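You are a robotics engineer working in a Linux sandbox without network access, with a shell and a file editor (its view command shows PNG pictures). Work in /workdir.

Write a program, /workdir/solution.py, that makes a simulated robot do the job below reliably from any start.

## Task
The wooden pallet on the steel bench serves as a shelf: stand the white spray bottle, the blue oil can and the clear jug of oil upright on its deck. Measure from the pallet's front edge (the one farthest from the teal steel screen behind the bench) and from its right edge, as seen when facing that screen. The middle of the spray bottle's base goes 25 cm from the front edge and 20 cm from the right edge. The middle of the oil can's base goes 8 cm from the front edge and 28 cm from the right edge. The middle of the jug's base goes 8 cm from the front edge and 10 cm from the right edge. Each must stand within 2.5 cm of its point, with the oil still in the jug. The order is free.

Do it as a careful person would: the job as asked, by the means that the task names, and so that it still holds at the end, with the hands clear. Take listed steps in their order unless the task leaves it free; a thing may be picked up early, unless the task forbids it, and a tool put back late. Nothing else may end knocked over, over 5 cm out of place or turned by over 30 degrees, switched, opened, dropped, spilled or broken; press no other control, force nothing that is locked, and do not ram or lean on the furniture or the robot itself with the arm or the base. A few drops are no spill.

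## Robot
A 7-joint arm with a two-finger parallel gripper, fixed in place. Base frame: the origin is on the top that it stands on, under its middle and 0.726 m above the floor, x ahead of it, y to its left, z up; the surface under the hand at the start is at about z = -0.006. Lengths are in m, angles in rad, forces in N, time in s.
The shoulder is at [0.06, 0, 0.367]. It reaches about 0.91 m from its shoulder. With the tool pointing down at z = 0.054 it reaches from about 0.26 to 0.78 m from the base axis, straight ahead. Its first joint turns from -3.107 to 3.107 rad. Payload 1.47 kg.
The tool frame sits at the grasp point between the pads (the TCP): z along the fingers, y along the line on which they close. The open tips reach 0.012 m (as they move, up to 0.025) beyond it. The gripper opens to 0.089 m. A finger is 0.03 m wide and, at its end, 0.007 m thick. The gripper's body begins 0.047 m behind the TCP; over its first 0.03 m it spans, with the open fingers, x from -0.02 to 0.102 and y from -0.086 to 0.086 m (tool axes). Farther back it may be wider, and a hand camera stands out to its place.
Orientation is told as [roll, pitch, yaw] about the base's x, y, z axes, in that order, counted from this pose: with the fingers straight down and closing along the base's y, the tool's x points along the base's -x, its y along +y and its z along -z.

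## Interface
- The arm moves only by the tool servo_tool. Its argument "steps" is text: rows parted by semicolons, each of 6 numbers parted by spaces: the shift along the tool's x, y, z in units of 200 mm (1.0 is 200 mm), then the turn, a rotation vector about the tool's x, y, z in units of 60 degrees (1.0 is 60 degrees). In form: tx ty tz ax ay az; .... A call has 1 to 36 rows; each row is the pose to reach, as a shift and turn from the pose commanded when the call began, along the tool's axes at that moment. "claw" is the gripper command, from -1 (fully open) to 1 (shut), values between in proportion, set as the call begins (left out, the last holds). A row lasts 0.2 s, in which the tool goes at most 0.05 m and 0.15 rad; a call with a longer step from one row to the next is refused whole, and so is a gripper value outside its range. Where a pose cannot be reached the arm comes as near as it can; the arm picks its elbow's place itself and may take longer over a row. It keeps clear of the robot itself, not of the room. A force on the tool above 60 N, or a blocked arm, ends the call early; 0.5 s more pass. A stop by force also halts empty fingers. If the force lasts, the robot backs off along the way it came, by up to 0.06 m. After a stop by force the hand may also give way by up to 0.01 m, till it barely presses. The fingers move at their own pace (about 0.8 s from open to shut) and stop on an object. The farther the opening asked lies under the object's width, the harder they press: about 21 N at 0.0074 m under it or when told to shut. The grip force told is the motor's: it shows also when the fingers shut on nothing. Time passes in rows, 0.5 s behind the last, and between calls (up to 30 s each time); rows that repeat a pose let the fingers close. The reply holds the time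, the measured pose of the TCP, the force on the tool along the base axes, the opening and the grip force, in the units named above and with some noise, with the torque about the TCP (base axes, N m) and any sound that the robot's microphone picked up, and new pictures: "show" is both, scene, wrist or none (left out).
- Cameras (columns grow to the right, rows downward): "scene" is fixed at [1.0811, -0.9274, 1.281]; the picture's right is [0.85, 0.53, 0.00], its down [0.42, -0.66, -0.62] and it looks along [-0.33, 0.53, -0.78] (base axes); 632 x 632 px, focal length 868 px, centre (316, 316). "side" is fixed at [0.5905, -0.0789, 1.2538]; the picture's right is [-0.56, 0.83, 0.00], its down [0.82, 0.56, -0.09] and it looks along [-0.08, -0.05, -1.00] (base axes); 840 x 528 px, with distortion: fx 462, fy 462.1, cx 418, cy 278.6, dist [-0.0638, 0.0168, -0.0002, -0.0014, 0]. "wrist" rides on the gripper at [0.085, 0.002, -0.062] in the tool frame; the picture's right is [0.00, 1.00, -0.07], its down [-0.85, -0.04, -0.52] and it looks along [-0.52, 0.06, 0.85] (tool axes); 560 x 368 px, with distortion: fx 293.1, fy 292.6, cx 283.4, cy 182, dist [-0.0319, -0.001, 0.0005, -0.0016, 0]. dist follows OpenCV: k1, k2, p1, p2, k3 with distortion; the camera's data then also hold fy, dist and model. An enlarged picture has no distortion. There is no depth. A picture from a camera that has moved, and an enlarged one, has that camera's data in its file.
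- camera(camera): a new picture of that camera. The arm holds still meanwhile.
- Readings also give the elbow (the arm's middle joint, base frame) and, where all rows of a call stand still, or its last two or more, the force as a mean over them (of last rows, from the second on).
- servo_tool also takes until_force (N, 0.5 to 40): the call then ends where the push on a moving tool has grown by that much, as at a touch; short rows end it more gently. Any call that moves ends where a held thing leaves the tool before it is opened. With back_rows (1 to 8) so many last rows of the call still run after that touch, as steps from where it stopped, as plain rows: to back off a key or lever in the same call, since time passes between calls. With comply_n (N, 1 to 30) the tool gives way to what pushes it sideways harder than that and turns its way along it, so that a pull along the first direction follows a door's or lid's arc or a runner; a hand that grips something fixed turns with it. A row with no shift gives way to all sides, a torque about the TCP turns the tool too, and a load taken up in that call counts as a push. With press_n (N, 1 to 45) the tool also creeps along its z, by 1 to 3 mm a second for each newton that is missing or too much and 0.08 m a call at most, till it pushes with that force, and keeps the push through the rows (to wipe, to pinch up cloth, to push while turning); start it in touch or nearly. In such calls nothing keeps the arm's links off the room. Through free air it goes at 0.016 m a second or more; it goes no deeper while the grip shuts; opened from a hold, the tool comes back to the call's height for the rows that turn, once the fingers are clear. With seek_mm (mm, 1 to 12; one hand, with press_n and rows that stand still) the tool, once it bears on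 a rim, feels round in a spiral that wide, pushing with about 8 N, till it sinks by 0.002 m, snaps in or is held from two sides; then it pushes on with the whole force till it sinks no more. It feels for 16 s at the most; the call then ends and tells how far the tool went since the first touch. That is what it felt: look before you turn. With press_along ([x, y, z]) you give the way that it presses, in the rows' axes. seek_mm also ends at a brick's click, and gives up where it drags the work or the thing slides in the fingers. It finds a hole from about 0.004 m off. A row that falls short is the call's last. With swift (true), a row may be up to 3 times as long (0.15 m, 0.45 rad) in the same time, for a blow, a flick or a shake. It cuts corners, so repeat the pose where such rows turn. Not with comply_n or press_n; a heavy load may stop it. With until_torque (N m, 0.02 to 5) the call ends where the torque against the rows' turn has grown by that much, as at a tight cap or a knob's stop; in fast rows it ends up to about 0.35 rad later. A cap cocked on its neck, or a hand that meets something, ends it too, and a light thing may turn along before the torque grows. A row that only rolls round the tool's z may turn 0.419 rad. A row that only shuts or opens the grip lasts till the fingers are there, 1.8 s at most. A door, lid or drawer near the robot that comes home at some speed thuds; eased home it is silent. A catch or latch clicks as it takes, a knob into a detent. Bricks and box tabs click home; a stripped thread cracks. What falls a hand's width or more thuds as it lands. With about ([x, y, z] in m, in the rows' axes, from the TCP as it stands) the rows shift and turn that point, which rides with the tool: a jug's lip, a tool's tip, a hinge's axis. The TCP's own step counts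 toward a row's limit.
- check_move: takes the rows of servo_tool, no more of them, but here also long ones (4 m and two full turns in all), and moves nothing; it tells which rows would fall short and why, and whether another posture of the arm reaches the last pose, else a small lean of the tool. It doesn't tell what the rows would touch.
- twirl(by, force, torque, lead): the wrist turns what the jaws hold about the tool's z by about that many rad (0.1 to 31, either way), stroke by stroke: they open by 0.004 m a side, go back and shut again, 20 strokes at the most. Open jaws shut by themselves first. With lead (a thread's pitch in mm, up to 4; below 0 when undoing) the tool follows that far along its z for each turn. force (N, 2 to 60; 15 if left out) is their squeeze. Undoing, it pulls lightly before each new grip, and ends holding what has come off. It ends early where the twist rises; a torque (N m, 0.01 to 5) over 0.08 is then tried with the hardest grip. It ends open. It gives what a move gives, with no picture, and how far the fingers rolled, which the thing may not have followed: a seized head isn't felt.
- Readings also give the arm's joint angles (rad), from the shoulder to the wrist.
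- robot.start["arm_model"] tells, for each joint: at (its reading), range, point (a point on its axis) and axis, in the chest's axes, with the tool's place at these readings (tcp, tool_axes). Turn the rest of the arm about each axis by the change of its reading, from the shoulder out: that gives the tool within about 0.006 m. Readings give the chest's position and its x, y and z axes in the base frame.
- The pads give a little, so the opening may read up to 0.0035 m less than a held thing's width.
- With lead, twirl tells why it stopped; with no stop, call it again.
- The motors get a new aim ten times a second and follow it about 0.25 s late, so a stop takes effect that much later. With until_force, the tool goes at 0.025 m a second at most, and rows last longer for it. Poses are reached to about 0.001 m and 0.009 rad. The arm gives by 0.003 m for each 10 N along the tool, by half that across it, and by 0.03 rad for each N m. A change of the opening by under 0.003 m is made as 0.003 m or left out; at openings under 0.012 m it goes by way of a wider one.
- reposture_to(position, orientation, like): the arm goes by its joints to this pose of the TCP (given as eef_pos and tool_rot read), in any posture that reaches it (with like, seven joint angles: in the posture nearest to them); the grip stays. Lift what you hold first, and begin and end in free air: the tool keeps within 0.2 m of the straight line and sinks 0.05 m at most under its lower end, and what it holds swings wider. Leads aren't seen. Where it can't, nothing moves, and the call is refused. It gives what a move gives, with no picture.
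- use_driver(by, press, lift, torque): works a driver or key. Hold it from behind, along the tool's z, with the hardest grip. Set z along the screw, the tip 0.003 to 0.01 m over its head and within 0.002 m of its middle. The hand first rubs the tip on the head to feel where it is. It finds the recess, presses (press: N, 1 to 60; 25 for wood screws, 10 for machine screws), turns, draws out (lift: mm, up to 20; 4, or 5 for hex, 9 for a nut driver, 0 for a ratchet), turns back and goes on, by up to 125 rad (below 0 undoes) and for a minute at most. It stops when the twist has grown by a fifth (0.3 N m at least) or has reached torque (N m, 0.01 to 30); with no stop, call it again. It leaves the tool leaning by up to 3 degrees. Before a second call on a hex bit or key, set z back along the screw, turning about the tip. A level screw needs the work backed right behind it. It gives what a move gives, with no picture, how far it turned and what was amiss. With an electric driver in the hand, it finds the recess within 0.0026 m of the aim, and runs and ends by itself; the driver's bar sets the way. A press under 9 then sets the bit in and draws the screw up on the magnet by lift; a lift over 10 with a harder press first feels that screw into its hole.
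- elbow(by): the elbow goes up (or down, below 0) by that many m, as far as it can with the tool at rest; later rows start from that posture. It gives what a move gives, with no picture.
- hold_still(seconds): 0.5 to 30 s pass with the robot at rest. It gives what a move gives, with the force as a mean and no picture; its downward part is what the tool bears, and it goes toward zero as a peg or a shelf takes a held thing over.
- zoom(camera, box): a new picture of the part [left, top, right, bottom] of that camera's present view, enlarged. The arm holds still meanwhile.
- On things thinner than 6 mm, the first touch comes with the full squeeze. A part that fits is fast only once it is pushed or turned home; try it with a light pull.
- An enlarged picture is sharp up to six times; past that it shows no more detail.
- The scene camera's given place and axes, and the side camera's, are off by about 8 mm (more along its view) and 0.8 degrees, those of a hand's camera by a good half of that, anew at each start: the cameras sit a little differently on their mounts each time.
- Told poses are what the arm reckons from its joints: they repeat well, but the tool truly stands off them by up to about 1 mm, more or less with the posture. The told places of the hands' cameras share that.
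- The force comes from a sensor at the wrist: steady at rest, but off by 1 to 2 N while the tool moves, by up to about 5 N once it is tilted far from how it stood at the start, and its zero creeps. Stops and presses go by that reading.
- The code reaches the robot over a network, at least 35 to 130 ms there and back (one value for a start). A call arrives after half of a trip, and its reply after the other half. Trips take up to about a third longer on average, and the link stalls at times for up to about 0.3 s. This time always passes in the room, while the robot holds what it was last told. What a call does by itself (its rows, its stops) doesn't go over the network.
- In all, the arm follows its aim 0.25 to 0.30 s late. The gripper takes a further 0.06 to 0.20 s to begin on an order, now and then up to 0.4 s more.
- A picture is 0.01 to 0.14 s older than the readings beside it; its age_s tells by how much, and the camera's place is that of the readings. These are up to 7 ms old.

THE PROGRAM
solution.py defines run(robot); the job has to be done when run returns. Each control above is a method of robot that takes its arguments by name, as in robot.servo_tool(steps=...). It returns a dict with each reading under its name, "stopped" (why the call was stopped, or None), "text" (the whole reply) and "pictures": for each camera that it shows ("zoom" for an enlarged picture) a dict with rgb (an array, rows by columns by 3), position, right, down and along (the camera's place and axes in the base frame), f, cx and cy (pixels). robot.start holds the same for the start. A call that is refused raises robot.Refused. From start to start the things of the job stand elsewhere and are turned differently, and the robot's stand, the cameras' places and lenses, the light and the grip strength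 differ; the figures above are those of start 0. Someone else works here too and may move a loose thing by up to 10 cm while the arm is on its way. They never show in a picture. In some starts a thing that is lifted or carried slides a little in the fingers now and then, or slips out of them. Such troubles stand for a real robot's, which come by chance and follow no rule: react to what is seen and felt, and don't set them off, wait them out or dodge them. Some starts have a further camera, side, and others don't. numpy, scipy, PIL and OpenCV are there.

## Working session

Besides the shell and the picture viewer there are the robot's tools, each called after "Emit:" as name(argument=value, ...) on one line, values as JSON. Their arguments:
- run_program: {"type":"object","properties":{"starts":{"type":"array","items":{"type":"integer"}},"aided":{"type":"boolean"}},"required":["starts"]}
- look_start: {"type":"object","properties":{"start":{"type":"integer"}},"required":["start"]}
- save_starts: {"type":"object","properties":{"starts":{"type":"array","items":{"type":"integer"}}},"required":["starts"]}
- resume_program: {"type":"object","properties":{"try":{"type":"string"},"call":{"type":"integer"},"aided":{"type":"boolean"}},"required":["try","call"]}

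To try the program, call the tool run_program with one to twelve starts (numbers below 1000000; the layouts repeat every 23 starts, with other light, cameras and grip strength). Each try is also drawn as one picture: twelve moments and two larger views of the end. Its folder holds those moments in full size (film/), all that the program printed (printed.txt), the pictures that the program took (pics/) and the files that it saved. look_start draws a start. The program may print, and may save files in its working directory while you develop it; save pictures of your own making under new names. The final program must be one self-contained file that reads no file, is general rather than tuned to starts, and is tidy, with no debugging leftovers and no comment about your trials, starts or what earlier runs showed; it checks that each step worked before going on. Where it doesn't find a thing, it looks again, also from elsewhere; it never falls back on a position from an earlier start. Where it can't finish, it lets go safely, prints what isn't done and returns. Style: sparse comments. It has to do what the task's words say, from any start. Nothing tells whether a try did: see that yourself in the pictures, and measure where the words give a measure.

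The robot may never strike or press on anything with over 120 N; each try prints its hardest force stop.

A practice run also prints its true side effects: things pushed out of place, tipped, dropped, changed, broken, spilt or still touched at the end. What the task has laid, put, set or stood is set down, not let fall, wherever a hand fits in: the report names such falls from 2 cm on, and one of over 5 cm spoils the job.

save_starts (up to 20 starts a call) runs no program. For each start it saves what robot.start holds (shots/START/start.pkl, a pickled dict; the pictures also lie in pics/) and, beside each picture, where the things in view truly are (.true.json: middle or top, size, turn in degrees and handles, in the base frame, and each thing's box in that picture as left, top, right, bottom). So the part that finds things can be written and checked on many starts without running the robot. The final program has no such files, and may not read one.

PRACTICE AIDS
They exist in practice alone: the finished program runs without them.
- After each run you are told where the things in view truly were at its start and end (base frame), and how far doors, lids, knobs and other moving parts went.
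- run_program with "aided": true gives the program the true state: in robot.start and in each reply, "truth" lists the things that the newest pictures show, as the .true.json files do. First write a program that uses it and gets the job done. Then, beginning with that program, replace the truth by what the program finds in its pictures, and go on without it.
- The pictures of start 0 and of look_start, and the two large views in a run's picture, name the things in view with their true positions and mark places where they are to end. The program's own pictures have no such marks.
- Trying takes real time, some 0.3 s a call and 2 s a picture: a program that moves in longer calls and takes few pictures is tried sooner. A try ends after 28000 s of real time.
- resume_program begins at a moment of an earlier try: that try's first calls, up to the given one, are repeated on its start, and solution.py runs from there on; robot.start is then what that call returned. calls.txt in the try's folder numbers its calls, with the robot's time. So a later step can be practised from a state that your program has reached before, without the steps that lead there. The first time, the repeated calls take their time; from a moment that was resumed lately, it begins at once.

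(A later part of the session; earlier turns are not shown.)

View /workdir/dev/tow_old.png

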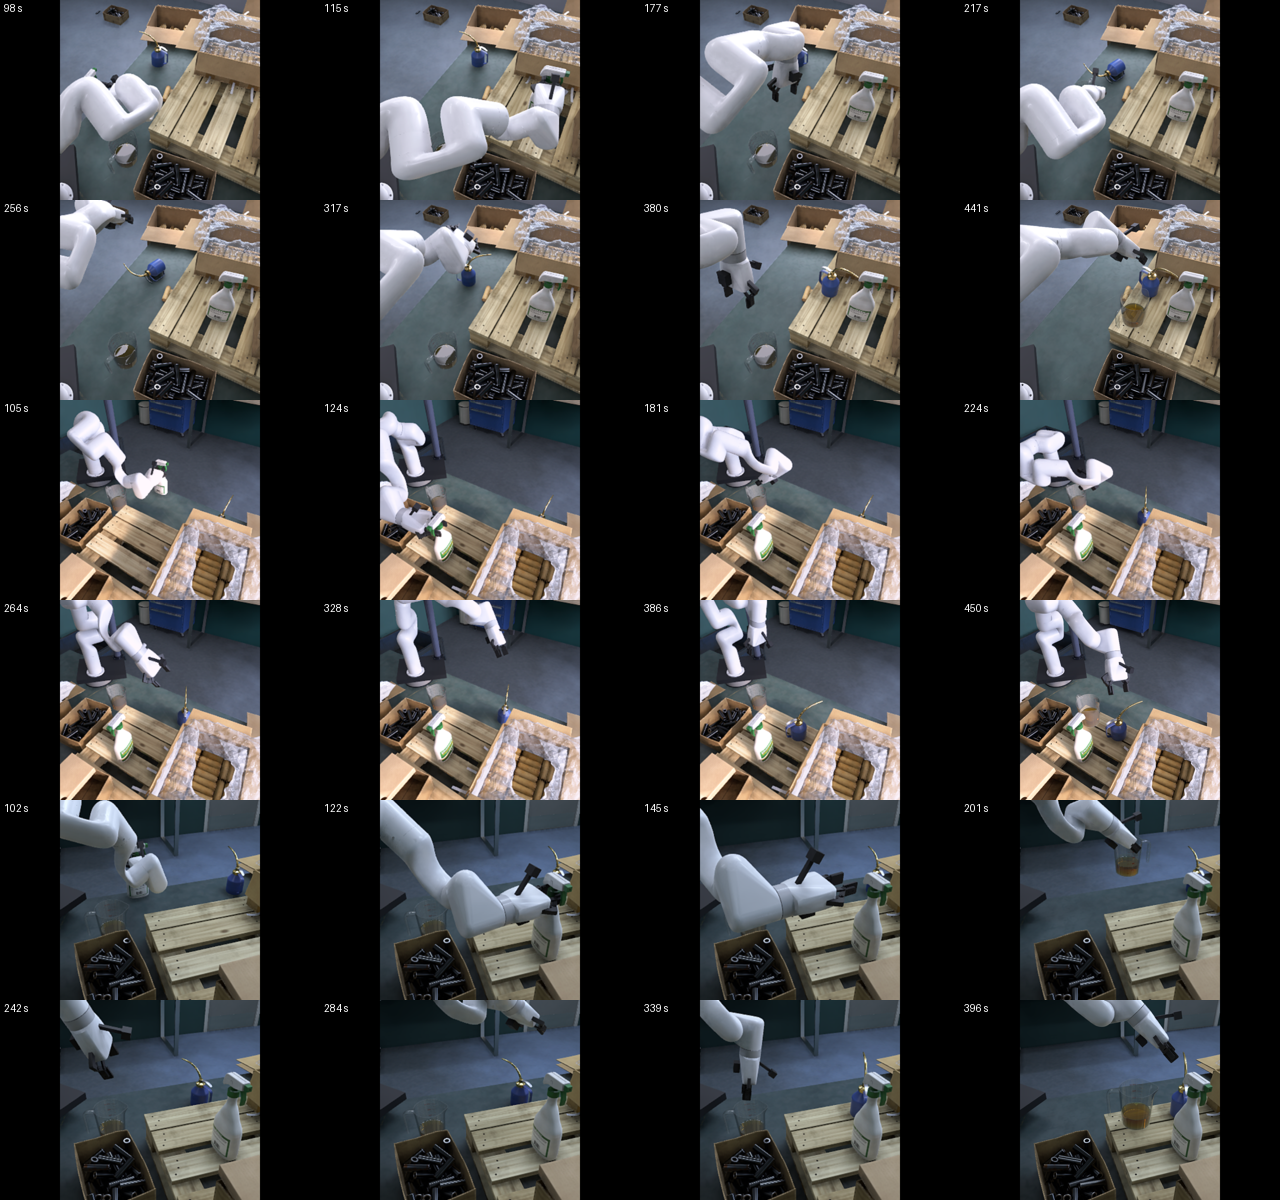

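Emit:
run_program(starts=[774006,343408,144033,645721,675763,176514,644809,210484,820104,477994,848232,690001])

```text
start 774006: the program ran to its end; ended at 343 s after 166 calls; force stops 0; side effects: none; picture: runs/045_start774006/film.png
truly, at the start (base frame, m): spray bottle middle [0.355, 0.476, 0.128], turned -135.0 degrees; front of the pallet top [0.816, 0.282, 0.123], turned -134.0 degrees; oil can middle [0.588, 0.476, 0.09], turned -47.0 degrees; oil jug middle [0.296, 0.22, 0.065], turned -138.0 degrees; flapped carton left flap middle [0.461, -0.147, 0.122], turned to 130.0 degrees (shut 0.0, open 130.0); rusty steel sleeve middle [0.469, -0.054, 0.086], turned -157.0 degrees; steel sleeve middle [0.489, -0.008, 0.083], turned -171.0 degrees; steel sleeve middle [0.459, -0.023, 0.06], turned -6.0 degrees; steel sleeve middle [0.437, -0.046, 0.059], turned 47.0 degrees; flapped carton near flap middle [0.286, -0.102, 0.087], turned to 186.0 degrees (shut 0.0, open 186.0); steel sleeve middle [0.502, 0.049, 0.068], turned -6.0 degrees; steel sleeve middle [0.493, 0.001, 0.061], turned -35.0 degrees; steel sleeve middle [0.411, 0.006, 0.047], turned 52.0 degrees; steel sleeve middle [0.501, 0.077, 0.063], turned 47.0 degrees; steel sleeve middle [0.542, -0.01, 0.074], turned -108.0 degrees; steel sleeve middle [0.459, 0.025, 0.044], turned -133.0 degrees
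truly, at the end (base frame, m): spray bottle middle [0.855, 0.223, 0.258], turned 150.0 degrees; front of the pallet top [0.816, 0.282, 0.123], turned -134.0 degrees; oil can middle [0.773, 0.431, 0.22], turned -69.0 degrees; oil jug middle [0.65, 0.267, 0.195], turned -157.0 degrees; spray bottle trigger middle [0.886, 0.205, 0.348], turned to -0.0 degrees (shut 0.0, open 20.0); lined carton right flap middle [0.97, 0.394, 0.23], turned to 256.0 degrees (shut 0.0, open 256.0); lined carton near flap middle [0.89, 0.653, 0.268], turned to 186.0 degrees (shut 0.0, open 186.0); paper wrapper middle [0.917, 0.528, 0.158], its own corners [[0.897, 0.483, 0.16], [0.952, 0.559, 0.16], [0.938, 0.574, 0.152], [0.878, 0.499, 0.153]], 29% lying open; paper wrapper middle [0.905, 0.538, 0.138], its own corners [[0.925, 0.583, 0.142], [0.868, 0.507, 0.142], [0.886, 0.491, 0.131], [0.944, 0.568, 0.133]], 30% lying open; paper wrapper middle [0.941, 0.51, 0.159], its own corners [[0.963, 0.554, 0.164], [0.906, 0.478, 0.163], [0.921, 0.464, 0.151], [0.98, 0.539, 0.15]], 28% lying open; paper wrapper middle [0.932, 0.517, 0.138], its own corners [[0.912, 0.471, 0.143], [0.969, 0.548, 0.142], [0.951, 0.563, 0.131], [0.893, 0.487, 0.133]], 29% lying open; paper wrapper middle [0.954, 0.5, 0.138], its own corners [[0.974, 0.545, 0.142], [0.917, 0.469, 0.142], [0.935, 0.453, 0.131], [0.993, 0.53, 0.133]], 28% lying open; paper wrapper middle [0.99, 0.471, 0.159], its own corners [[0.97, 0.426, 0.161], [1.024, 0.503, 0.161], [1.01, 0.517, 0.153], [0.95, 0.442, 0.153]], 28% lying open; paper wrapper middle [0.979, 0.48, 0.138], its own corners [[0.959, 0.435, 0.144], [1.015, 0.512, 0.143], [0.999, 0.525, 0.131], [0.941, 0.449, 0.131]], 29% lying open; loose paper wrapper middle [0.704, 0.514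, 0.002], its own corners [[0.719, 0.561, -0.002], [0.668, 0.479, -0.003], [0.698, 0.461, -0.007], [0.749, 0.543, -0.005]], 38% lying open; paper wrapper middle [1.014, 0.454, 0.158], its own corners [[1.034, 0.498, 0.162], [0.978, 0.422, 0.161], [0.993, 0.408, 0.149], [1.053, 0.482, 0.15]], 29% lying open
truly, parts that move: flapped carton left flap turns from 0 (shut) to 130 (open) degrees: 130 at the start, 130 to 130 on the way, 130 at the end; flapped carton near flap turns from 0 (shut) to 186 (open) degrees: 186 at the start, 186 to 186 on the way, 186 at the end; spray bottle trigger turns from 0 (shut) to 20 (open) degrees: -0 at the start, -0 to -0 on the way, -0 at the end; flapped carton right flap turns from 0 (shut) to 178 (open) degrees: 178 at the start, 178 to 178 on the way, 178 at the end; lined carton right flap turns from 0 (shut) to 256 (open) degrees: 256 at the start, 256 to 256 on the way, 256 at the end; lined carton near flap turns from 0 (shut) to 186 (open) degrees: 186 at the start, 186 to 186 on the way, 186 at the end
The spray bottle stands 2 mm from its point.
The oil can stands 3 mm from its point.
The jug stands 2 mm from its point.

start 343408: the program ran to its end; ended at 273 s after 134 calls; force stops 0; side effects: none; picture: runs/045_start343408/film.png
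truly, at the start (base frame, m): spray bottle middle [0.379, 0.235, 0.131], turned -145.0 degrees; front of the pallet top [0.833, 0.126, 0.126], turned -141.0 degrees; oil can middle [0.514, 0.421, 0.09], turned -52.0 degrees; oil jug middle [0.356, 0.063, 0.069], turned -147.0 degrees; flapped carton left flap middle [0.426, -0.254, 0.125], turned to 130.0 degrees (shut 0.0, open 130.0); crumpled plastic bag middle [0.336, -0.323, 0.118]; rusty steel sleeve middle [0.513, -0.188, 0.089], turned -139.0 degrees; steel sleeve middle [0.517, -0.138, 0.087], turned -152.0 degrees; steel sleeve middle [0.48, -0.191, 0.062], turned 66.0 degrees; steel sleeve middle [0.493, -0.162, 0.063], turned 13.0 degrees; flapped carton near flap middle [0.258, -0.187, 0.09], turned to 186.0 degrees (shut 0.0, open 186.0); steel sleeve middle [0.439, -0.15, 0.05], turned 71.0 degrees; steel sleeve middle [0.517, -0.128, 0.064], turned -16.0 degrees; steel sleeve middle [0.511, -0.08, 0.071], turned 13.0 degrees; steel sleeve middle [0.568, -0.123, 0.077], turned -89.0 degrees; steel sleeve middle [0.478, -0.116, 0.047], turned -114.0 degrees
truly, at the end (base frame, m): spray bottle middle [0.863, 0.066, 0.261], turned -162.0 degrees; front of the pallet top [0.833, 0.126, 0.126], turned -141.0 degrees; oil can middle [0.809, 0.274, 0.22], turned -73.0 degrees; oil jug middle [0.662, 0.128, 0.199], turned -150.0 degrees; spray bottle trigger middle [0.898, 0.078, 0.351], turned to -0.0 degrees (shut 0.0, open 20.0); lined carton right flap middle [1.001, 0.216, 0.233], turned to 256.0 degrees (shut 0.0, open 256.0); lined carton near flap middle [0.955, 0.484, 0.271], turned to 186.0 degrees (shut 0.0, open 186.0); paper wrapper middle [0.965, 0.356, 0.162], its own corners [[0.94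, 0.314, 0.163], [1.003, 0.383, 0.163], [0.992, 0.399, 0.156], [0.922, 0.333, 0.156]], 29% lying open; paper wrapper middle [0.954, 0.368, 0.141], its own corners [[0.98, 0.41, 0.146], [0.914, 0.342, 0.145], [0.93, 0.324, 0.135], [0.997, 0.393, 0.136]], 30% lying open; paper wrapper middle [0.987, 0.336, 0.162], its own corners [[1.013, 0.377, 0.167], [0.948, 0.309, 0.167], [0.96, 0.293, 0.154], [1.029, 0.359, 0.154]], 28% lying open; paper wrapper middle [0.978, 0.344, 0.141], its own corners [[0.952, 0.301, 0.146], [1.019, 0.37, 0.146], [1.003, 0.387, 0.134], [0.936, 0.319, 0.136]], 29% lying open; paper wrapper middle [0.998, 0.324, 0.141], its own corners [[1.023, 0.367, 0.146], [0.957, 0.298, 0.146], [0.973, 0.28, 0.134], [1.04, 0.349, 0.136]], 28% lying open; paper wrapper middle [1.03, 0.291, 0.162], its own corners [[1.004, 0.249, 0.164], [1.068, 0.318, 0.164], [1.056, 0.334, 0.157], [0.987, 0.267, 0.156]], 28% lying open; loose paper wrapper middle [0.752, 0.37, 0.005], its own corners [[0.773, 0.415, 0.001], [0.712, 0.34, 0.0], [0.739, 0.319, -0.004], [0.8, 0.393, -0.001]], 38% lying open; paper wrapper middle [1.02, 0.301, 0.142], its own corners [[0.994, 0.259, 0.147], [1.06, 0.328, 0.147], [1.046, 0.343, 0.134], [0.978, 0.275, 0.134]], 29% lying open; paper wrapper middle [1.051, 0.27, 0.162], its own corners [[1.077, 0.312, 0.165], [1.012, 0.244, 0.164], [1.024, 0.228, 0.152], [1.094, 0.293, 0.153]], 29% lying open
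truly, parts that move: flapped carton left flap turns from 0 (shut) to 130 (open) degrees: 130 at the start, 130 to 130 on the way, 130 at the end; flapped carton near flap turns from 0 (shut) to 186 (open) degrees: 186 at the start, 186 to 186 on the way, 186 at the end; spray bottle trigger turns from 0 (shut) to 20 (open) degrees: -0 at the start, -0 to -0 on the way, -0 at the end; lined carton right flap turns from 0 (shut) to 256 (open) degrees: 256 at the start, 256 to 256 on the way, 256 at the end; lined carton near flap turns from 0 (shut) to 186 (open) degrees: 186 at the start, 186 to 186 on the way, 186 at the end
The spray bottle stands 1 mm from its point.
The oil can stands 0 mm from its point.
The jug stands 2 mm from its point.

start 144033: the program ran to its end; ended at 392 s after 202 calls; force stops 0; side effects: none; picture: runs/045_start144033/film.png
truly, at the start (base frame, m): spray bottle middle [0.378, 0.214, 0.133], turned -129.0 degrees; front of the pallet top [0.855, 0.295, 0.128], turned -134.0 degrees; oil can middle [0.415, 0.55, 0.084], turned -47.0 degrees; oil jug middle [0.19, 0.194, 0.07], turned -118.0 degrees; flapped carton near flap middle [0.325, -0.089, 0.092], turned to 186.0 degrees (shut 0.0, open 186.0); spray bottle trigger middle [0.401, 0.242, 0.223], turned to -0.0 degrees (shut 0.0, open 20.0); flapped carton right flap middle [0.339, -0.278, 0.105], turned to 178.0 degrees (shut 0.0, open 178.0); crumpled plastic bag middle [0.419, -0.214, 0.12]; flapped carton left flap middle [0.499, -0.134, 0.127], turned to 130.0 degrees (shut 0.0, open 130.0); flapped carton middle [0.425, -0.201, 0.048], turned -138.0 degrees; steel sleeve middle [0.526, 0.023, 0.016], turned -55.0 degrees; steel sleeve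 middle [0.545, 0.064, 0.052], turned 40.0 degrees; steel sleeve middle [0.559, 0.008, 0.064], turned 35.0 degrees; steel sleeve middle [0.545, 0.036, 0.016], turned -55.0 degrees
truly, at the end (base frame, m): spray bottle middle [0.893, 0.237, 0.263], turned 168.0 degrees; front of the pallet top [0.855, 0.295, 0.128], turned -134.0 degrees; oil can middle [0.818, 0.439, 0.214], turned -74.0 degrees; oil jug middle [0.685, 0.293, 0.2], turned 150.0 degrees; spray bottle trigger middle [0.929, 0.23, 0.353], turned to -0.0 degrees (shut 0.0, open 20.0); lined carton near flap middle [0.93, 0.665, 0.273], turned to 186.0 degrees (shut 0.0, open 186.0); lined carton right flap middle [1.01, 0.406, 0.235], turned to 256.0 degrees (shut 0.0, open 256.0); paper wrapper middle [0.957, 0.54, 0.163], its own corners [[0.937, 0.495, 0.165], [0.991, 0.571, 0.165], [0.978, 0.586, 0.157], [0.917, 0.511, 0.158]], 29% lying open; paper wrapper middle [0.981, 0.522, 0.164], its own corners [[1.002, 0.566, 0.169], [0.945, 0.49, 0.168], [0.96, 0.476, 0.156], [1.02, 0.551, 0.155]], 28% lying open; paper wrapper middle [0.993, 0.512, 0.143], its own corners [[1.013, 0.557, 0.147], [0.956, 0.481, 0.147], [0.974, 0.465, 0.136], [1.032, 0.542, 0.138]], 28% lying open; paper wrapper middle [1.029, 0.483, 0.164], its own corners [[1.009, 0.438, 0.166], [1.063, 0.515, 0.166], [1.05, 0.529, 0.158], [0.989, 0.454, 0.158]], 28% lying open; paper wrapper middle [1.019, 0.492, 0.143], its own corners [[0.998, 0.447, 0.149], [1.055, 0.524, 0.148], [1.039, 0.537, 0.136], [0.98, 0.461, 0.136]], 29% lying open; loose paper wrapper middle [0.743, 0.526, 0.007], its own corners [[0.759, 0.574, 0.003], [0.708, 0.492, 0.002], [0.737, 0.474, -0.002], [0.788, 0.555, 0.0]], 38% lying open; paper wrapper middle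 [1.053, 0.465, 0.163], its own corners [[1.074, 0.51, 0.167], [1.018, 0.434, 0.166], [1.032, 0.42, 0.154], [1.092, 0.494, 0.155]], 29% lying open; steel sleeve middle [1.04, 0.599, 0.165], turned -128.0 degrees; paper wrapper middle [1.039, 0.601, 0.164], its own corners [[1.061, 0.644, 0.171], [1.005, 0.568, 0.17], [1.017, 0.556, 0.154], [1.077, 0.632, 0.156]], 28% lying open
truly, parts that move: flapped carton near flap turns from 0 (shut) to 186 (open) degrees: 186 at the start, 186 to 186 on the way, 186 at the end; spray bottle trigger turns from 0 (shut) to 20 (open) degrees: -0 at the start, -0 to -0 on the way, -0 at the end; flapped carton right flap turns from 0 (shut) to 178 (open) degrees: 178 at the start, 178 to 178 on the way, 178 at the end; flapped carton left flap turns from 0 (shut) to 130 (open) degrees: 130 at the start, 130 to 130 on the way, 130 at the end; strapped carton right flap turns from 0 (shut) to 135 (open) degrees: 135 at the start, 135 to 135 on the way, 135 at the end; lined carton right flap turns from 0 (shut) to 256 (open) degrees: 256 at the start, 256 to 256 on the way, 256 at the end; lined carton near flap turns from 0 (shut) to 186 (open) degrees: 186 at the start, 186 to 186 on the way, 186 at the end; small carton near flap turns from 0 (shut) to 172 (open) degrees: 172 at the start, 172 to 172 on the way, 172 at the end
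The spray bottle stands 1 mm from its point.
The oil can stands 1 mm from its point.
The jug stands 2 mm from its point.

start 645721: the program ran to its end; ended at 371 s after 178 calls; force stops 0; side effects: none; picture: runs/045_start645721/film.png
truly, at the start (base frame, m): spray bottle middle [0.483, -0.434, 0.126], turned 138.0 degrees; front of the pallet top [0.132, -0.704, 0.122], turned 135.0 degrees; oil can middle [0.598, -0.614, 0.08], turned -138.0 degrees; oil jug middle [0.209, -0.395, 0.064], turned 134.0 degrees; spray bottle trigger middle [0.51, -0.458, 0.217], turned to -0.0 degrees (shut 0.0, open 20.0); steel sleeve middle [0.007, -0.407, 0.061], turned -30.0 degrees; steel sleeve middle [-0.02, -0.413, 0.067], turned -84.0 degrees; steel sleeve middle [-0.069, -0.465, 0.072], turned 174.0 degrees; steel sleeve middle [-0.05, -0.483, 0.058], turned -105.0 degrees; steel sleeve middle [-0.078, -0.413, 0.082], turned 111.0 degrees; lined carton right flap middle [0.241, -0.86, 0.229], turned to 256.0 degrees (shut 0.0, open 256.0); steel sleeve middle [-0.068, -0.414, 0.06], turned -112.0 degrees; steel sleeve middle [-0.094, -0.52, 0.062], turned 150.0 degrees; steel sleeve middle [-0.052, -0.377, 0.042], turned 150.0 degrees; steel sleeve middle [-0.071, -0.48, 0.033], turned 171.0 degrees; rusty steel sleeve middle [-0.127, -0.403, 0.084], turned 125.0 degrees
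truly, at the end (base frame, m): spray bottle middle [0.076, -0.742, 0.256], turned 94.0 degrees; front of the pallet top [0.132, -0.704, 0.122], turned 135.0 degrees; oil can middle [0.276, -0.663, 0.21], turned -156.0 degrees; oil jug middle [0.117, -0.536, 0.194], turned 121.0 degrees; spray bottle trigger middle [0.079, -0.779, 0.347], turned to -0.0 degrees (shut 0.0, open 20.0); lined carton near flap middle [0.501, -0.783, 0.267], turned to 186.0 degrees (shut 0.0, open 186.0); lined carton right flap middle [0.241, -0.86, 0.229], turned to 256.0 degrees (shut 0.0, open 256.0); paper wrapper middle [0.376, -0.808, 0.157], its own corners [[0.331, -0.788, 0.158], [0.407, -0.843, 0.158], [0.421, -0.83, 0.151], [0.347, -0.768, 0.151]], 29% lying open; paper wrapper middle [0.386, -0.796, 0.137], its own corners [[0.431, -0.816, 0.141], [0.356, -0.759, 0.141], [0.34, -0.776, 0.13], [0.416, -0.836, 0.131]], 30% lying open; paper wrapper middle [0.358, -0.832, 0.158], its own corners [[0.402, -0.854, 0.162], [0.326, -0.796, 0.162], [0.312, -0.811, 0.149], [0.386, -0.871, 0.149]], 28% lying open; paper wrapper middle [0.365, -0.822, 0.137], its own corners [[0.32, -0.802, 0.141], [0.395, -0.86, 0.141], [0.411, -0.842, 0.129], [0.335, -0.783, 0.131]], 29% lying open; paper wrapper middle [0.348, -0.844, 0.137], its own corners [[0.393, -0.865, 0.141], [0.317, -0.807, 0.141], [0.301, -0.825, 0.13], [0.377, -0.883, 0.132]], 28% lying open; paper wrapper middle [0.319, -0.88, 0.157], its own corners [[0.273, -0.859, 0.159], [0.35, -0.914, 0.159], [0.364, -0.901, 0.152], [0.29, -0.84, 0.152]], 28% lying open; paper wrapper middle [0.327, -0.869, 0.137], its own corners [[0.282, -0.848, 0.143], [0.359, -0.906, 0.142], [0.372, -0.89, 0.129], [0.297, -0.831, 0.13]], 29% lying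 open; paper wrapper middle [0.3, -0.904, 0.157], its own corners [[0.345, -0.925, 0.161], [0.269, -0.868, 0.16], [0.255, -0.882, 0.147], [0.328, -0.943, 0.149]], 29% lying open; paper wrapper middle [0.31, -0.891, 0.137], its own corners [[0.356, -0.911, 0.14], [0.28, -0.853, 0.14], [0.263, -0.873, 0.13], [0.339, -0.931, 0.132]], 29% lying open
truly, parts that move: spray bottle trigger turns from 0 (shut) to 20 (open) degrees: -0 at the start, -0 to -0 on the way, -0 at the end; lined carton right flap turns from 0 (shut) to 256 (open) degrees: 256 at the start, 256 to 256 on the way, 256 at the end; lined carton near flap turns from 0 (shut) to 186 (open) degrees: 186 at the start, 186 to 186 on the way, 186 at the end; waste carton right flap turns from 0 (shut) to 174 (open) degrees: 174 at the start, 174 to 174 on the way, 174 at the end
The spray bottle stands 1 mm from its point.
The oil can stands 0 mm from its point.
The jug stands 2 mm from its point.

start 675763: the program ran to its end; ended at 284 s after 140 calls; force stops 0; side effects: none; picture: runs/045_start675763/film.png
truly, at the start (base frame, m): spray bottle middle [0.574, -0.081, 0.129], turned -176.0 degrees; front of the pallet top [0.626, -0.413, 0.124], turned -180.0 degrees; oil can middle [0.883, 0.036, 0.08], turned -93.0 degrees; oil jug middle [0.27, 0.058, 0.067], turned 178.0 degrees; spray bottle trigger middle [0.611, -0.078, 0.219], turned to -0.0 degrees (shut 0.0, open 20.0); steel sleeve middle [0.293, -0.346, 0.064], turned -3.0 degrees
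truly, at the end (base frame, m): spray bottle middle [0.614, -0.479, 0.259], turned 152.0 degrees; front of the pallet top [0.626, -0.413, 0.124], turned -180.0 degrees; oil can middle [0.703, -0.284, 0.21], turned -119.0 degrees; oil jug middle [0.501, -0.298, 0.197], turned 130.0 degrees; spray bottle trigger middle [0.647, -0.496, 0.349], turned to -0.0 degrees (shut 0.0, open 20.0); lined carton right flap middle [0.814, -0.446, 0.231], turned to 256.0 degrees (shut 0.0, open 256.0); lined carton near flap middle [0.944, -0.208, 0.269], turned to 186.0 degrees (shut 0.0, open 186.0); paper wrapper middle [0.873, -0.315, 0.159], its own corners [[0.827, -0.332, 0.161], [0.92, -0.317, 0.161], [0.921, -0.298, 0.154], [0.825, -0.306, 0.154]], 29% lying open; paper wrapper middle [0.872, -0.298, 0.139], its own corners [[0.918, -0.281, 0.143], [0.824, -0.294, 0.143], [0.825, -0.318, 0.132], [0.921, -0.306, 0.134]], 30% lying open; paper wrapper middle [0.877, -0.344, 0.16], its own corners [[0.924, -0.329, 0.165], [0.83, -0.341, 0.164], [0.83, -0.361, 0.152], [0.925, -0.352, 0.152]], 28% lying open; paper wrapper middle [0.878, -0.36, 0.139], its own corners [[0.925, -0.343, 0.144], [0.83, -0.355, 0.143], [0.832, -0.379, 0.132], [0.927, -0.367, 0.134]], 28% lying open; paper wrapper middle [0.883, -0.406, 0.16], its own corners [[0.837, -0.423, 0.162], [0.93, -0.408, 0.162], [0.93, -0.389, 0.154], [0.834, -0.398, 0.154]], 28% lying open; paper wrapper middle [0.882, -0.392, 0.139], its own corners [[0.835, -0.409, 0.145], [0.93, -0.396, 0.144], [0.929, -0.375, 0.132], [0.833, -0.386, 0.132]], 29% lying open; loose paper wrapper middle [0.714, -0.171, 0.003], its own corners [[0.759, -0.149, -0.001], [0.665, -0.17, -0.002], [0.672, -0.204, -0.006], [0.766, -0.183, -0.004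]], 38% lying open; paper wrapper middle [0.887, -0.436, 0.16], its own corners [[0.934, -0.419, 0.163], [0.84, -0.432, 0.162], [0.84, -0.452, 0.15], [0.935, -0.444, 0.151]], 29% lying open; paper wrapper middle [0.885, -0.42, 0.139], its own corners [[0.932, -0.402, 0.142], [0.837, -0.415, 0.142], [0.839, -0.44, 0.133], [0.934, -0.428, 0.135]], 29% lying open
truly, parts that move: spray bottle trigger turns from 0 (shut) to 20 (open) degrees: -0 at the start, -0 to -0 on the way, -0 at the end; lined carton near flap turns from 0 (shut) to 186 (open) degrees: 186 at the start, 186 to 186 on the way, 186 at the end; lined carton right flap turns from 0 (shut) to 256 (open) degrees: 256 at the start, 256 to 256 on the way, 256 at the end; waste carton right flap turns from 0 (shut) to 174 (open) degrees: 174 at the start, 174 to 174 on the way, 174 at the end
The spray bottle stands 1 mm from its point.
The oil can stands 1 mm from its point.
The jug stands 0 mm from its point.

start 176514: the program ran to its end; ended at 370 s after 199 calls; force stops 0; side effects: none; picture: runs/045_start176514/film.png
truly, at the start (base frame, m): spray bottle middle [0.527, 0.389, 0.134], turned -138.0 degrees; front of the pallet top [0.813, 0.173, 0.129], turned -138.0 degrees; oil can middle [0.513, 0.549, 0.095], turned -45.0 degrees; oil jug middle [0.409, 0.232, 0.072], turned -132.0 degrees; flapped carton left flap middle [0.428, -0.23, 0.128], turned to 130.0 degrees (shut 0.0, open 130.0); rusty steel sleeve middle [0.482, -0.083, 0.092], turned 180.0 degrees; steel sleeve middle [0.518, -0.049, 0.09], turned 166.0 degrees; steel sleeve middle [0.567, -0.071, 0.08], turned -131.0 degrees; steel sleeve middle [0.484, -0.051, 0.066], turned -29.0 degrees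; steel sleeve middle [0.456, -0.063, 0.066], turned 24.0 degrees; steel sleeve middle [0.525, -0.041, 0.068], turned -57.0 degrees; steel sleeve middle [0.562, -0.115, 0.065], turned -150.0 degrees; steel sleeve middle [0.552, -0.001, 0.075], turned -29.0 degrees; steel sleeve middle [0.52, -0.15, 0.059], turned -70.0 degrees; steel sleeve middle [0.596, -0.123, 0.07], turned -155.0 degrees; steel sleeve middle [0.506, -0.079, 0.053], turned -153.0 degrees
truly, at the end (base frame, m): spray bottle middle [0.848, 0.116, 0.264], turned -159.0 degrees; front of the pallet top [0.813, 0.173, 0.129], turned -138.0 degrees; oil can middle [0.789, 0.323, 0.225], turned -87.0 degrees; oil jug middle [0.645, 0.167, 0.202], turned -149.0 degrees; spray bottle trigger middle [0.882, 0.129, 0.355], turned to -0.0 degrees (shut 0.0, open 20.0); lined carton right flap middle [0.975, 0.273, 0.237], turned to 256.0 degrees (shut 0.0, open 256.0); lined carton near flap middle [0.914, 0.537, 0.274], turned to 186.0 degrees (shut 0.0, open 186.0); paper wrapper middle [0.932, 0.41, 0.165], its own corners [[0.908, 0.367, 0.166], [0.968, 0.439, 0.166], [0.956, 0.455, 0.159], [0.89, 0.384, 0.159]], 29% lying open; paper wrapper middle [0.92, 0.421, 0.145], its own corners [[0.943, 0.465, 0.149], [0.881, 0.393, 0.148], [0.898, 0.376, 0.138], [0.961, 0.448, 0.139]], 30% lying open; paper wrapper middle [0.954, 0.391, 0.166], its own corners [[0.979, 0.434, 0.17], [0.917, 0.362, 0.17], [0.93, 0.347, 0.157], [0.995, 0.417, 0.157]], 28% lying open; paper wrapper middle [0.945, 0.398, 0.145], its own corners [[0.922, 0.355, 0.149], [0.984, 0.427, 0.149], [0.967, 0.443, 0.137], [0.904, 0.371, 0.139]], 29% lying open; paper wrapper middle [0.966, 0.38, 0.145], its own corners [[0.989, 0.424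, 0.149], [0.927, 0.352, 0.149], [0.944, 0.335, 0.138], [1.007, 0.407, 0.139]], 28% lying open; paper wrapper middle [1.0, 0.349, 0.165], its own corners [[0.977, 0.305, 0.167], [1.036, 0.378, 0.167], [1.024, 0.393, 0.16], [0.958, 0.322, 0.16]], 28% lying open; paper wrapper middle [0.99, 0.358, 0.145], its own corners [[0.966, 0.315, 0.151], [1.028, 0.387, 0.15], [1.013, 0.402, 0.137], [0.949, 0.33, 0.138]], 29% lying open; loose paper wrapper middle [0.718, 0.412, 0.009], its own corners [[0.736, 0.458, 0.004], [0.68, 0.38, 0.003], [0.708, 0.36, 0.0], [0.764, 0.438, 0.002]], 38% lying open; paper wrapper middle [1.022, 0.329, 0.165], its own corners [[1.046, 0.373, 0.169], [0.985, 0.3, 0.168], [0.998, 0.285, 0.155], [1.064, 0.355, 0.157]], 29% lying open
truly, parts that move: flapped carton left flap turns from 0 (shut) to 130 (open) degrees: 130 at the start, 130 to 130 on the way, 130 at the end; spray bottle trigger turns from 0 (shut) to 20 (open) degrees: -0 at the start, -0 to -0 on the way, -0 at the end; lined carton right flap turns from 0 (shut) to 256 (open) degrees: 256 at the start, 256 to 256 on the way, 256 at the end; lined carton near flap turns from 0 (shut) to 186 (open) degrees: 186 at the start, 186 to 186 on the way, 186 at the end; small carton near flap turns from 0 (shut) to 172 (open) degrees: 172 at the start, 172 to 172 on the way, 172 at the end
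The spray bottle stands 1 mm from its point.
The oil can stands 1 mm from its point.
The jug stands 2 mm from its point.

start 644809: the program ran to its end; ended at 372 s after 190 calls; force stops 0; side effects: none; picture: runs/045_start644809/film.png
truly, at the start (base frame, m): spray bottle middle [0.608, 0.256, 0.127], turned -138.0 degrees; front of the pallet top [0.866, 0.166, 0.122], turned -141.0 degrees; oil can middle [0.533, 0.384, 0.09], turned -49.0 degrees; oil jug middle [0.239, 0.054, 0.065], turned -136.0 degrees; spray bottle trigger middle [0.636, 0.281, 0.217], turned to -0.0 degrees (shut 0.0, open 20.0)
truly, at the end (base frame, m): spray bottle middle [0.897, 0.105, 0.257], turned -142.0 degrees; front of the pallet top [0.866, 0.166, 0.122], turned -141.0 degrees; oil can middle [0.85, 0.317, 0.22], turned -92.0 degrees; oil jug middle [0.704, 0.155, 0.195], turned -101.0 degrees; spray bottle trigger middle [0.926, 0.128, 0.347], turned to -0.0 degrees (shut 0.0, open 20.0); lined carton right flap middle [1.033, 0.257, 0.229], turned to 256.0 degrees (shut 0.0, open 256.0); lined carton near flap middle [0.985, 0.524, 0.267], turned to 186.0 degrees (shut 0.0, open 186.0); paper wrapper middle [0.997, 0.397, 0.157], its own corners [[0.971, 0.354, 0.159], [1.035, 0.424, 0.159], [1.023, 0.44, 0.152], [0.954, 0.373, 0.152]], 29% lying open; paper wrapper middle [0.986, 0.409, 0.137], its own corners [[1.011, 0.451, 0.141], [0.945, 0.382, 0.141], [0.961, 0.364, 0.13], [1.028, 0.433, 0.132]], 30% lying open; paper wrapper middle [1.018, 0.376, 0.158], its own corners [[1.045, 0.418, 0.163], [0.979, 0.349, 0.162], [0.992, 0.333, 0.15], [1.061, 0.4, 0.15]], 28% lying open; paper wrapper middle [1.01, 0.384, 0.137], its own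 corners [[0.984, 0.342, 0.142], [1.05, 0.411, 0.142], [1.034, 0.428, 0.13], [0.967, 0.359, 0.132]], 29% lying open; paper wrapper middle [1.029, 0.365, 0.137], its own corners [[1.055, 0.407, 0.142], [0.989, 0.338, 0.141], [1.005, 0.321, 0.13], [1.072, 0.39, 0.132]], 28% lying open; paper wrapper middle [1.062, 0.332, 0.158], its own corners [[1.036, 0.289, 0.16], [1.099, 0.359, 0.16], [1.088, 0.375, 0.152], [1.019, 0.308, 0.152]], 28% lying open; paper wrapper middle [1.052, 0.342, 0.137], its own corners [[1.026, 0.3, 0.143], [1.092, 0.369, 0.142], [1.078, 0.384, 0.13], [1.01, 0.316, 0.13]], 29% lying open; loose paper wrapper middle [0.783, 0.409, 0.001], its own corners [[0.804, 0.454, -0.003], [0.744, 0.379, -0.004], [0.771, 0.358, -0.008], [0.831, 0.433, -0.006]], 38% lying open; paper wrapper middle [1.083, 0.311, 0.158], its own corners [[1.109, 0.353, 0.161], [1.044, 0.284, 0.16], [1.057, 0.269, 0.148], [1.126, 0.335, 0.149]], 29% lying open
truly, parts that move: spray bottle trigger turns from 0 (shut) to 20 (open) degrees: -0 at the start, -0 to -0 on the way, -0 at the end; flapped carton left flap turns from 0 (shut) to 130 (open) degrees: 130 at the start, 130 to 130 on the way, 130 at the end; flapped carton right flap turns from 0 (shut) to 178 (open) degrees: 178 at the start, 178 to 178 on the way, 178 at the end; flapped carton near flap turns from 0 (shut) to 186 (open) degrees: 186 at the start, 186 to 186 on the way, 186 at the end; lined carton right flap turns from 0 (shut) to 256 (open) degrees: 256 at the start, 256 to 256 on the way, 256 at the end; small carton near flap turns from 0 (shut) to 172 (open) degrees: 172 at the start, 172 to 172 on the way, 172 at the end; lined carton near flap turns from 0 (shut) to 186 (open) degrees: 186 at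 the start, 186 to 186 on the way, 186 at the end
oil can: it left the hand
The spray bottle stands 1 mm from its point.
The oil can stands 1 mm from its point.
The jug stands 6 mm from its point.

start 210484: the program ran to its end; ended at 384 s after 199 calls; force stops 0; side effects: none; picture: runs/045_start210484/film.png
truly, at the start (base frame, m): spray bottle middle [0.364, -0.245, 0.132], turned 180.0 degrees; front of the pallet top [0.7, -0.438, 0.127], turned 180.0 degrees; oil can middle [0.519, -0.018, 0.088], turned -94.0 degrees; oil jug middle [0.265, 0.044, 0.069], turned 174.0 degrees; spray bottle trigger middle [0.401, -0.245, 0.222], turned to -0.0 degrees (shut 0.0, open 20.0); steel sleeve middle [0.347, -0.339, 0.066], turned 17.0 degrees; steel sleeve middle [0.333, -0.364, 0.072], turned -36.0 degrees; steel sleeve middle [0.294, -0.406, 0.087], turned 159.0 degrees
truly, at the end (base frame, m): spray bottle middle [0.686, -0.506, 0.262], turned 118.0 degrees; front of the pallet top [0.7, -0.438, 0.127], turned 180.0 degrees; oil can middle [0.775, -0.307, 0.218], turned -113.0 degrees; oil jug middle [0.573, -0.322, 0.199], turned 146.0 degrees; lined carton near flap middle [1.019, -0.235, 0.272], turned to 186.0 degrees (shut 0.0, open 186.0); paper wrapper middle [0.947, -0.341, 0.162], its own corners [[0.901, -0.358, 0.164], [0.994, -0.344, 0.163], [0.995, -0.325, 0.156], [0.899, -0.333, 0.156]], 29% lying open; lined carton right flap middle [0.887, -0.473, 0.234], turned to 256.0 degrees (shut 0.0, open 256.0); spray bottle trigger middle [0.703, -0.538, 0.352], turned to -0.0 degrees (shut 0.0, open 20.0); paper wrapper middle [0.946, -0.325, 0.142], its own corners [[0.993, -0.308, 0.146], [0.898, -0.32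, 0.146], [0.899, -0.344, 0.135], [0.995, -0.333, 0.136]], 30% lying open; paper wrapper middle [0.951, -0.371, 0.163], its own corners [[0.998, -0.355, 0.167], [0.904, -0.368, 0.167], [0.904, -0.388, 0.155], [0.999, -0.379, 0.154]], 28% lying open; paper wrapper middle [0.949, -0.359, 0.142], its own corners [[0.903, -0.376, 0.146], [0.998, -0.364, 0.146], [0.996, -0.341, 0.134], [0.901, -0.352, 0.137]], 29% lying open; paper wrapper middle [0.952, -0.387, 0.142], its own corners [[0.999, -0.37, 0.146], [0.904, -0.381, 0.146], [0.906, -0.405, 0.135], [1.001, -0.394, 0.137]], 28% lying open; paper wrapper middle [0.957, -0.432, 0.162], its own corners [[0.91, -0.45, 0.164], [1.003, -0.435, 0.164], [1.004, -0.416, 0.157], [0.908, -0.424, 0.157]], 28% lying open; loose paper wrapper middle [0.79, -0.197, 0.006], its own corners [[0.834, -0.175, 0.001], [0.74, -0.195, 0.0], [0.747, -0.229, -0.003], [0.842, -0.209, -0.001]], 38% lying open; paper wrapper middle [0.956, -0.419, 0.142], its own corners [[0.909, -0.435, 0.148], [1.004, -0.423, 0.147], [1.002, -0.402, 0.135], [0.907, -0.413, 0.135]], 29% lying open; paper wrapper middle [0.961, -0.462, 0.162], its own corners [[1.007, -0.446, 0.166], [0.913, -0.459, 0.165], [0.913, -0.478, 0.152], [1.008, -0.471, 0.154]], 29% lying open
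truly, parts that move: spray bottle trigger turns from 0 (shut) to 20 (open) degrees: -0 at the start, -0 to -0 on the way, -0 at the end; lined carton right flap turns from 0 (shut) to 256 (open) degrees: 256 at the start, 256 to 256 on the way, 256 at the end; lined carton near flap turns from 0 (shut) to 186 (open) degrees: 186 at the start, 186 to 186 on the way, 186 at the end; small carton near flap turns from 0 (shut) to 172 (open) degrees: 172 at the start, 172 to 172 on the way, 172 at the end
The spray bottle stands 1 mm from its point.
The oil can stands 1 mm from its point.
The jug stands 2 mm from its point.

start 820104: the program ran to its end; ended at 285 s after 142 calls; force stops 0; side effects: none; picture: runs/045_start820104/film.png
truly, at the start (base frame, m): spray bottle middle [0.427, 0.145, 0.134], turned -138.0 degrees; front of the pallet top [0.79, 0.166, 0.129], turned -135.0 degrees; oil can middle [0.553, 0.591, 0.092], turned -46.0 degrees; oil jug middle [0.299, 0.193, 0.072], turned -136.0 degrees; spray bottle trigger middle [0.455, 0.169, 0.225], turned to -0.0 degrees (shut 0.0, open 20.0); flapped carton left flap middle [0.427, -0.257, 0.128], turned to 130.0 degrees (shut 0.0, open 130.0); rusty steel sleeve middle [0.497, -0.155, 0.092], turned -168.0 degrees; steel sleeve middle [0.525, -0.114, 0.09], turned 179.0 degrees; steel sleeve middle [0.45, -0.086, 0.053], turned 42.0 degrees; flapped carton near flap middle [0.253, -0.209, 0.093], turned to 186.0 degrees (shut 0.0, open 186.0); steel sleeve middle [0.467, -0.141, 0.066], turned 37.0 degrees; steel sleeve middle [0.492, -0.123, 0.066], turned -17.0 degrees; steel sleeve middle [0.548, -0.06, 0.075], turned -16.0 degrees; steel sleeve middle [0.53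, -0.105, 0.068], turned -45.0 degrees; steel sleeve middle [0.552, -0.033, 0.069], turned 37.0 degrees; steel sleeve middle [0.502, -0.075, 0.05], turned -143.0 degrees
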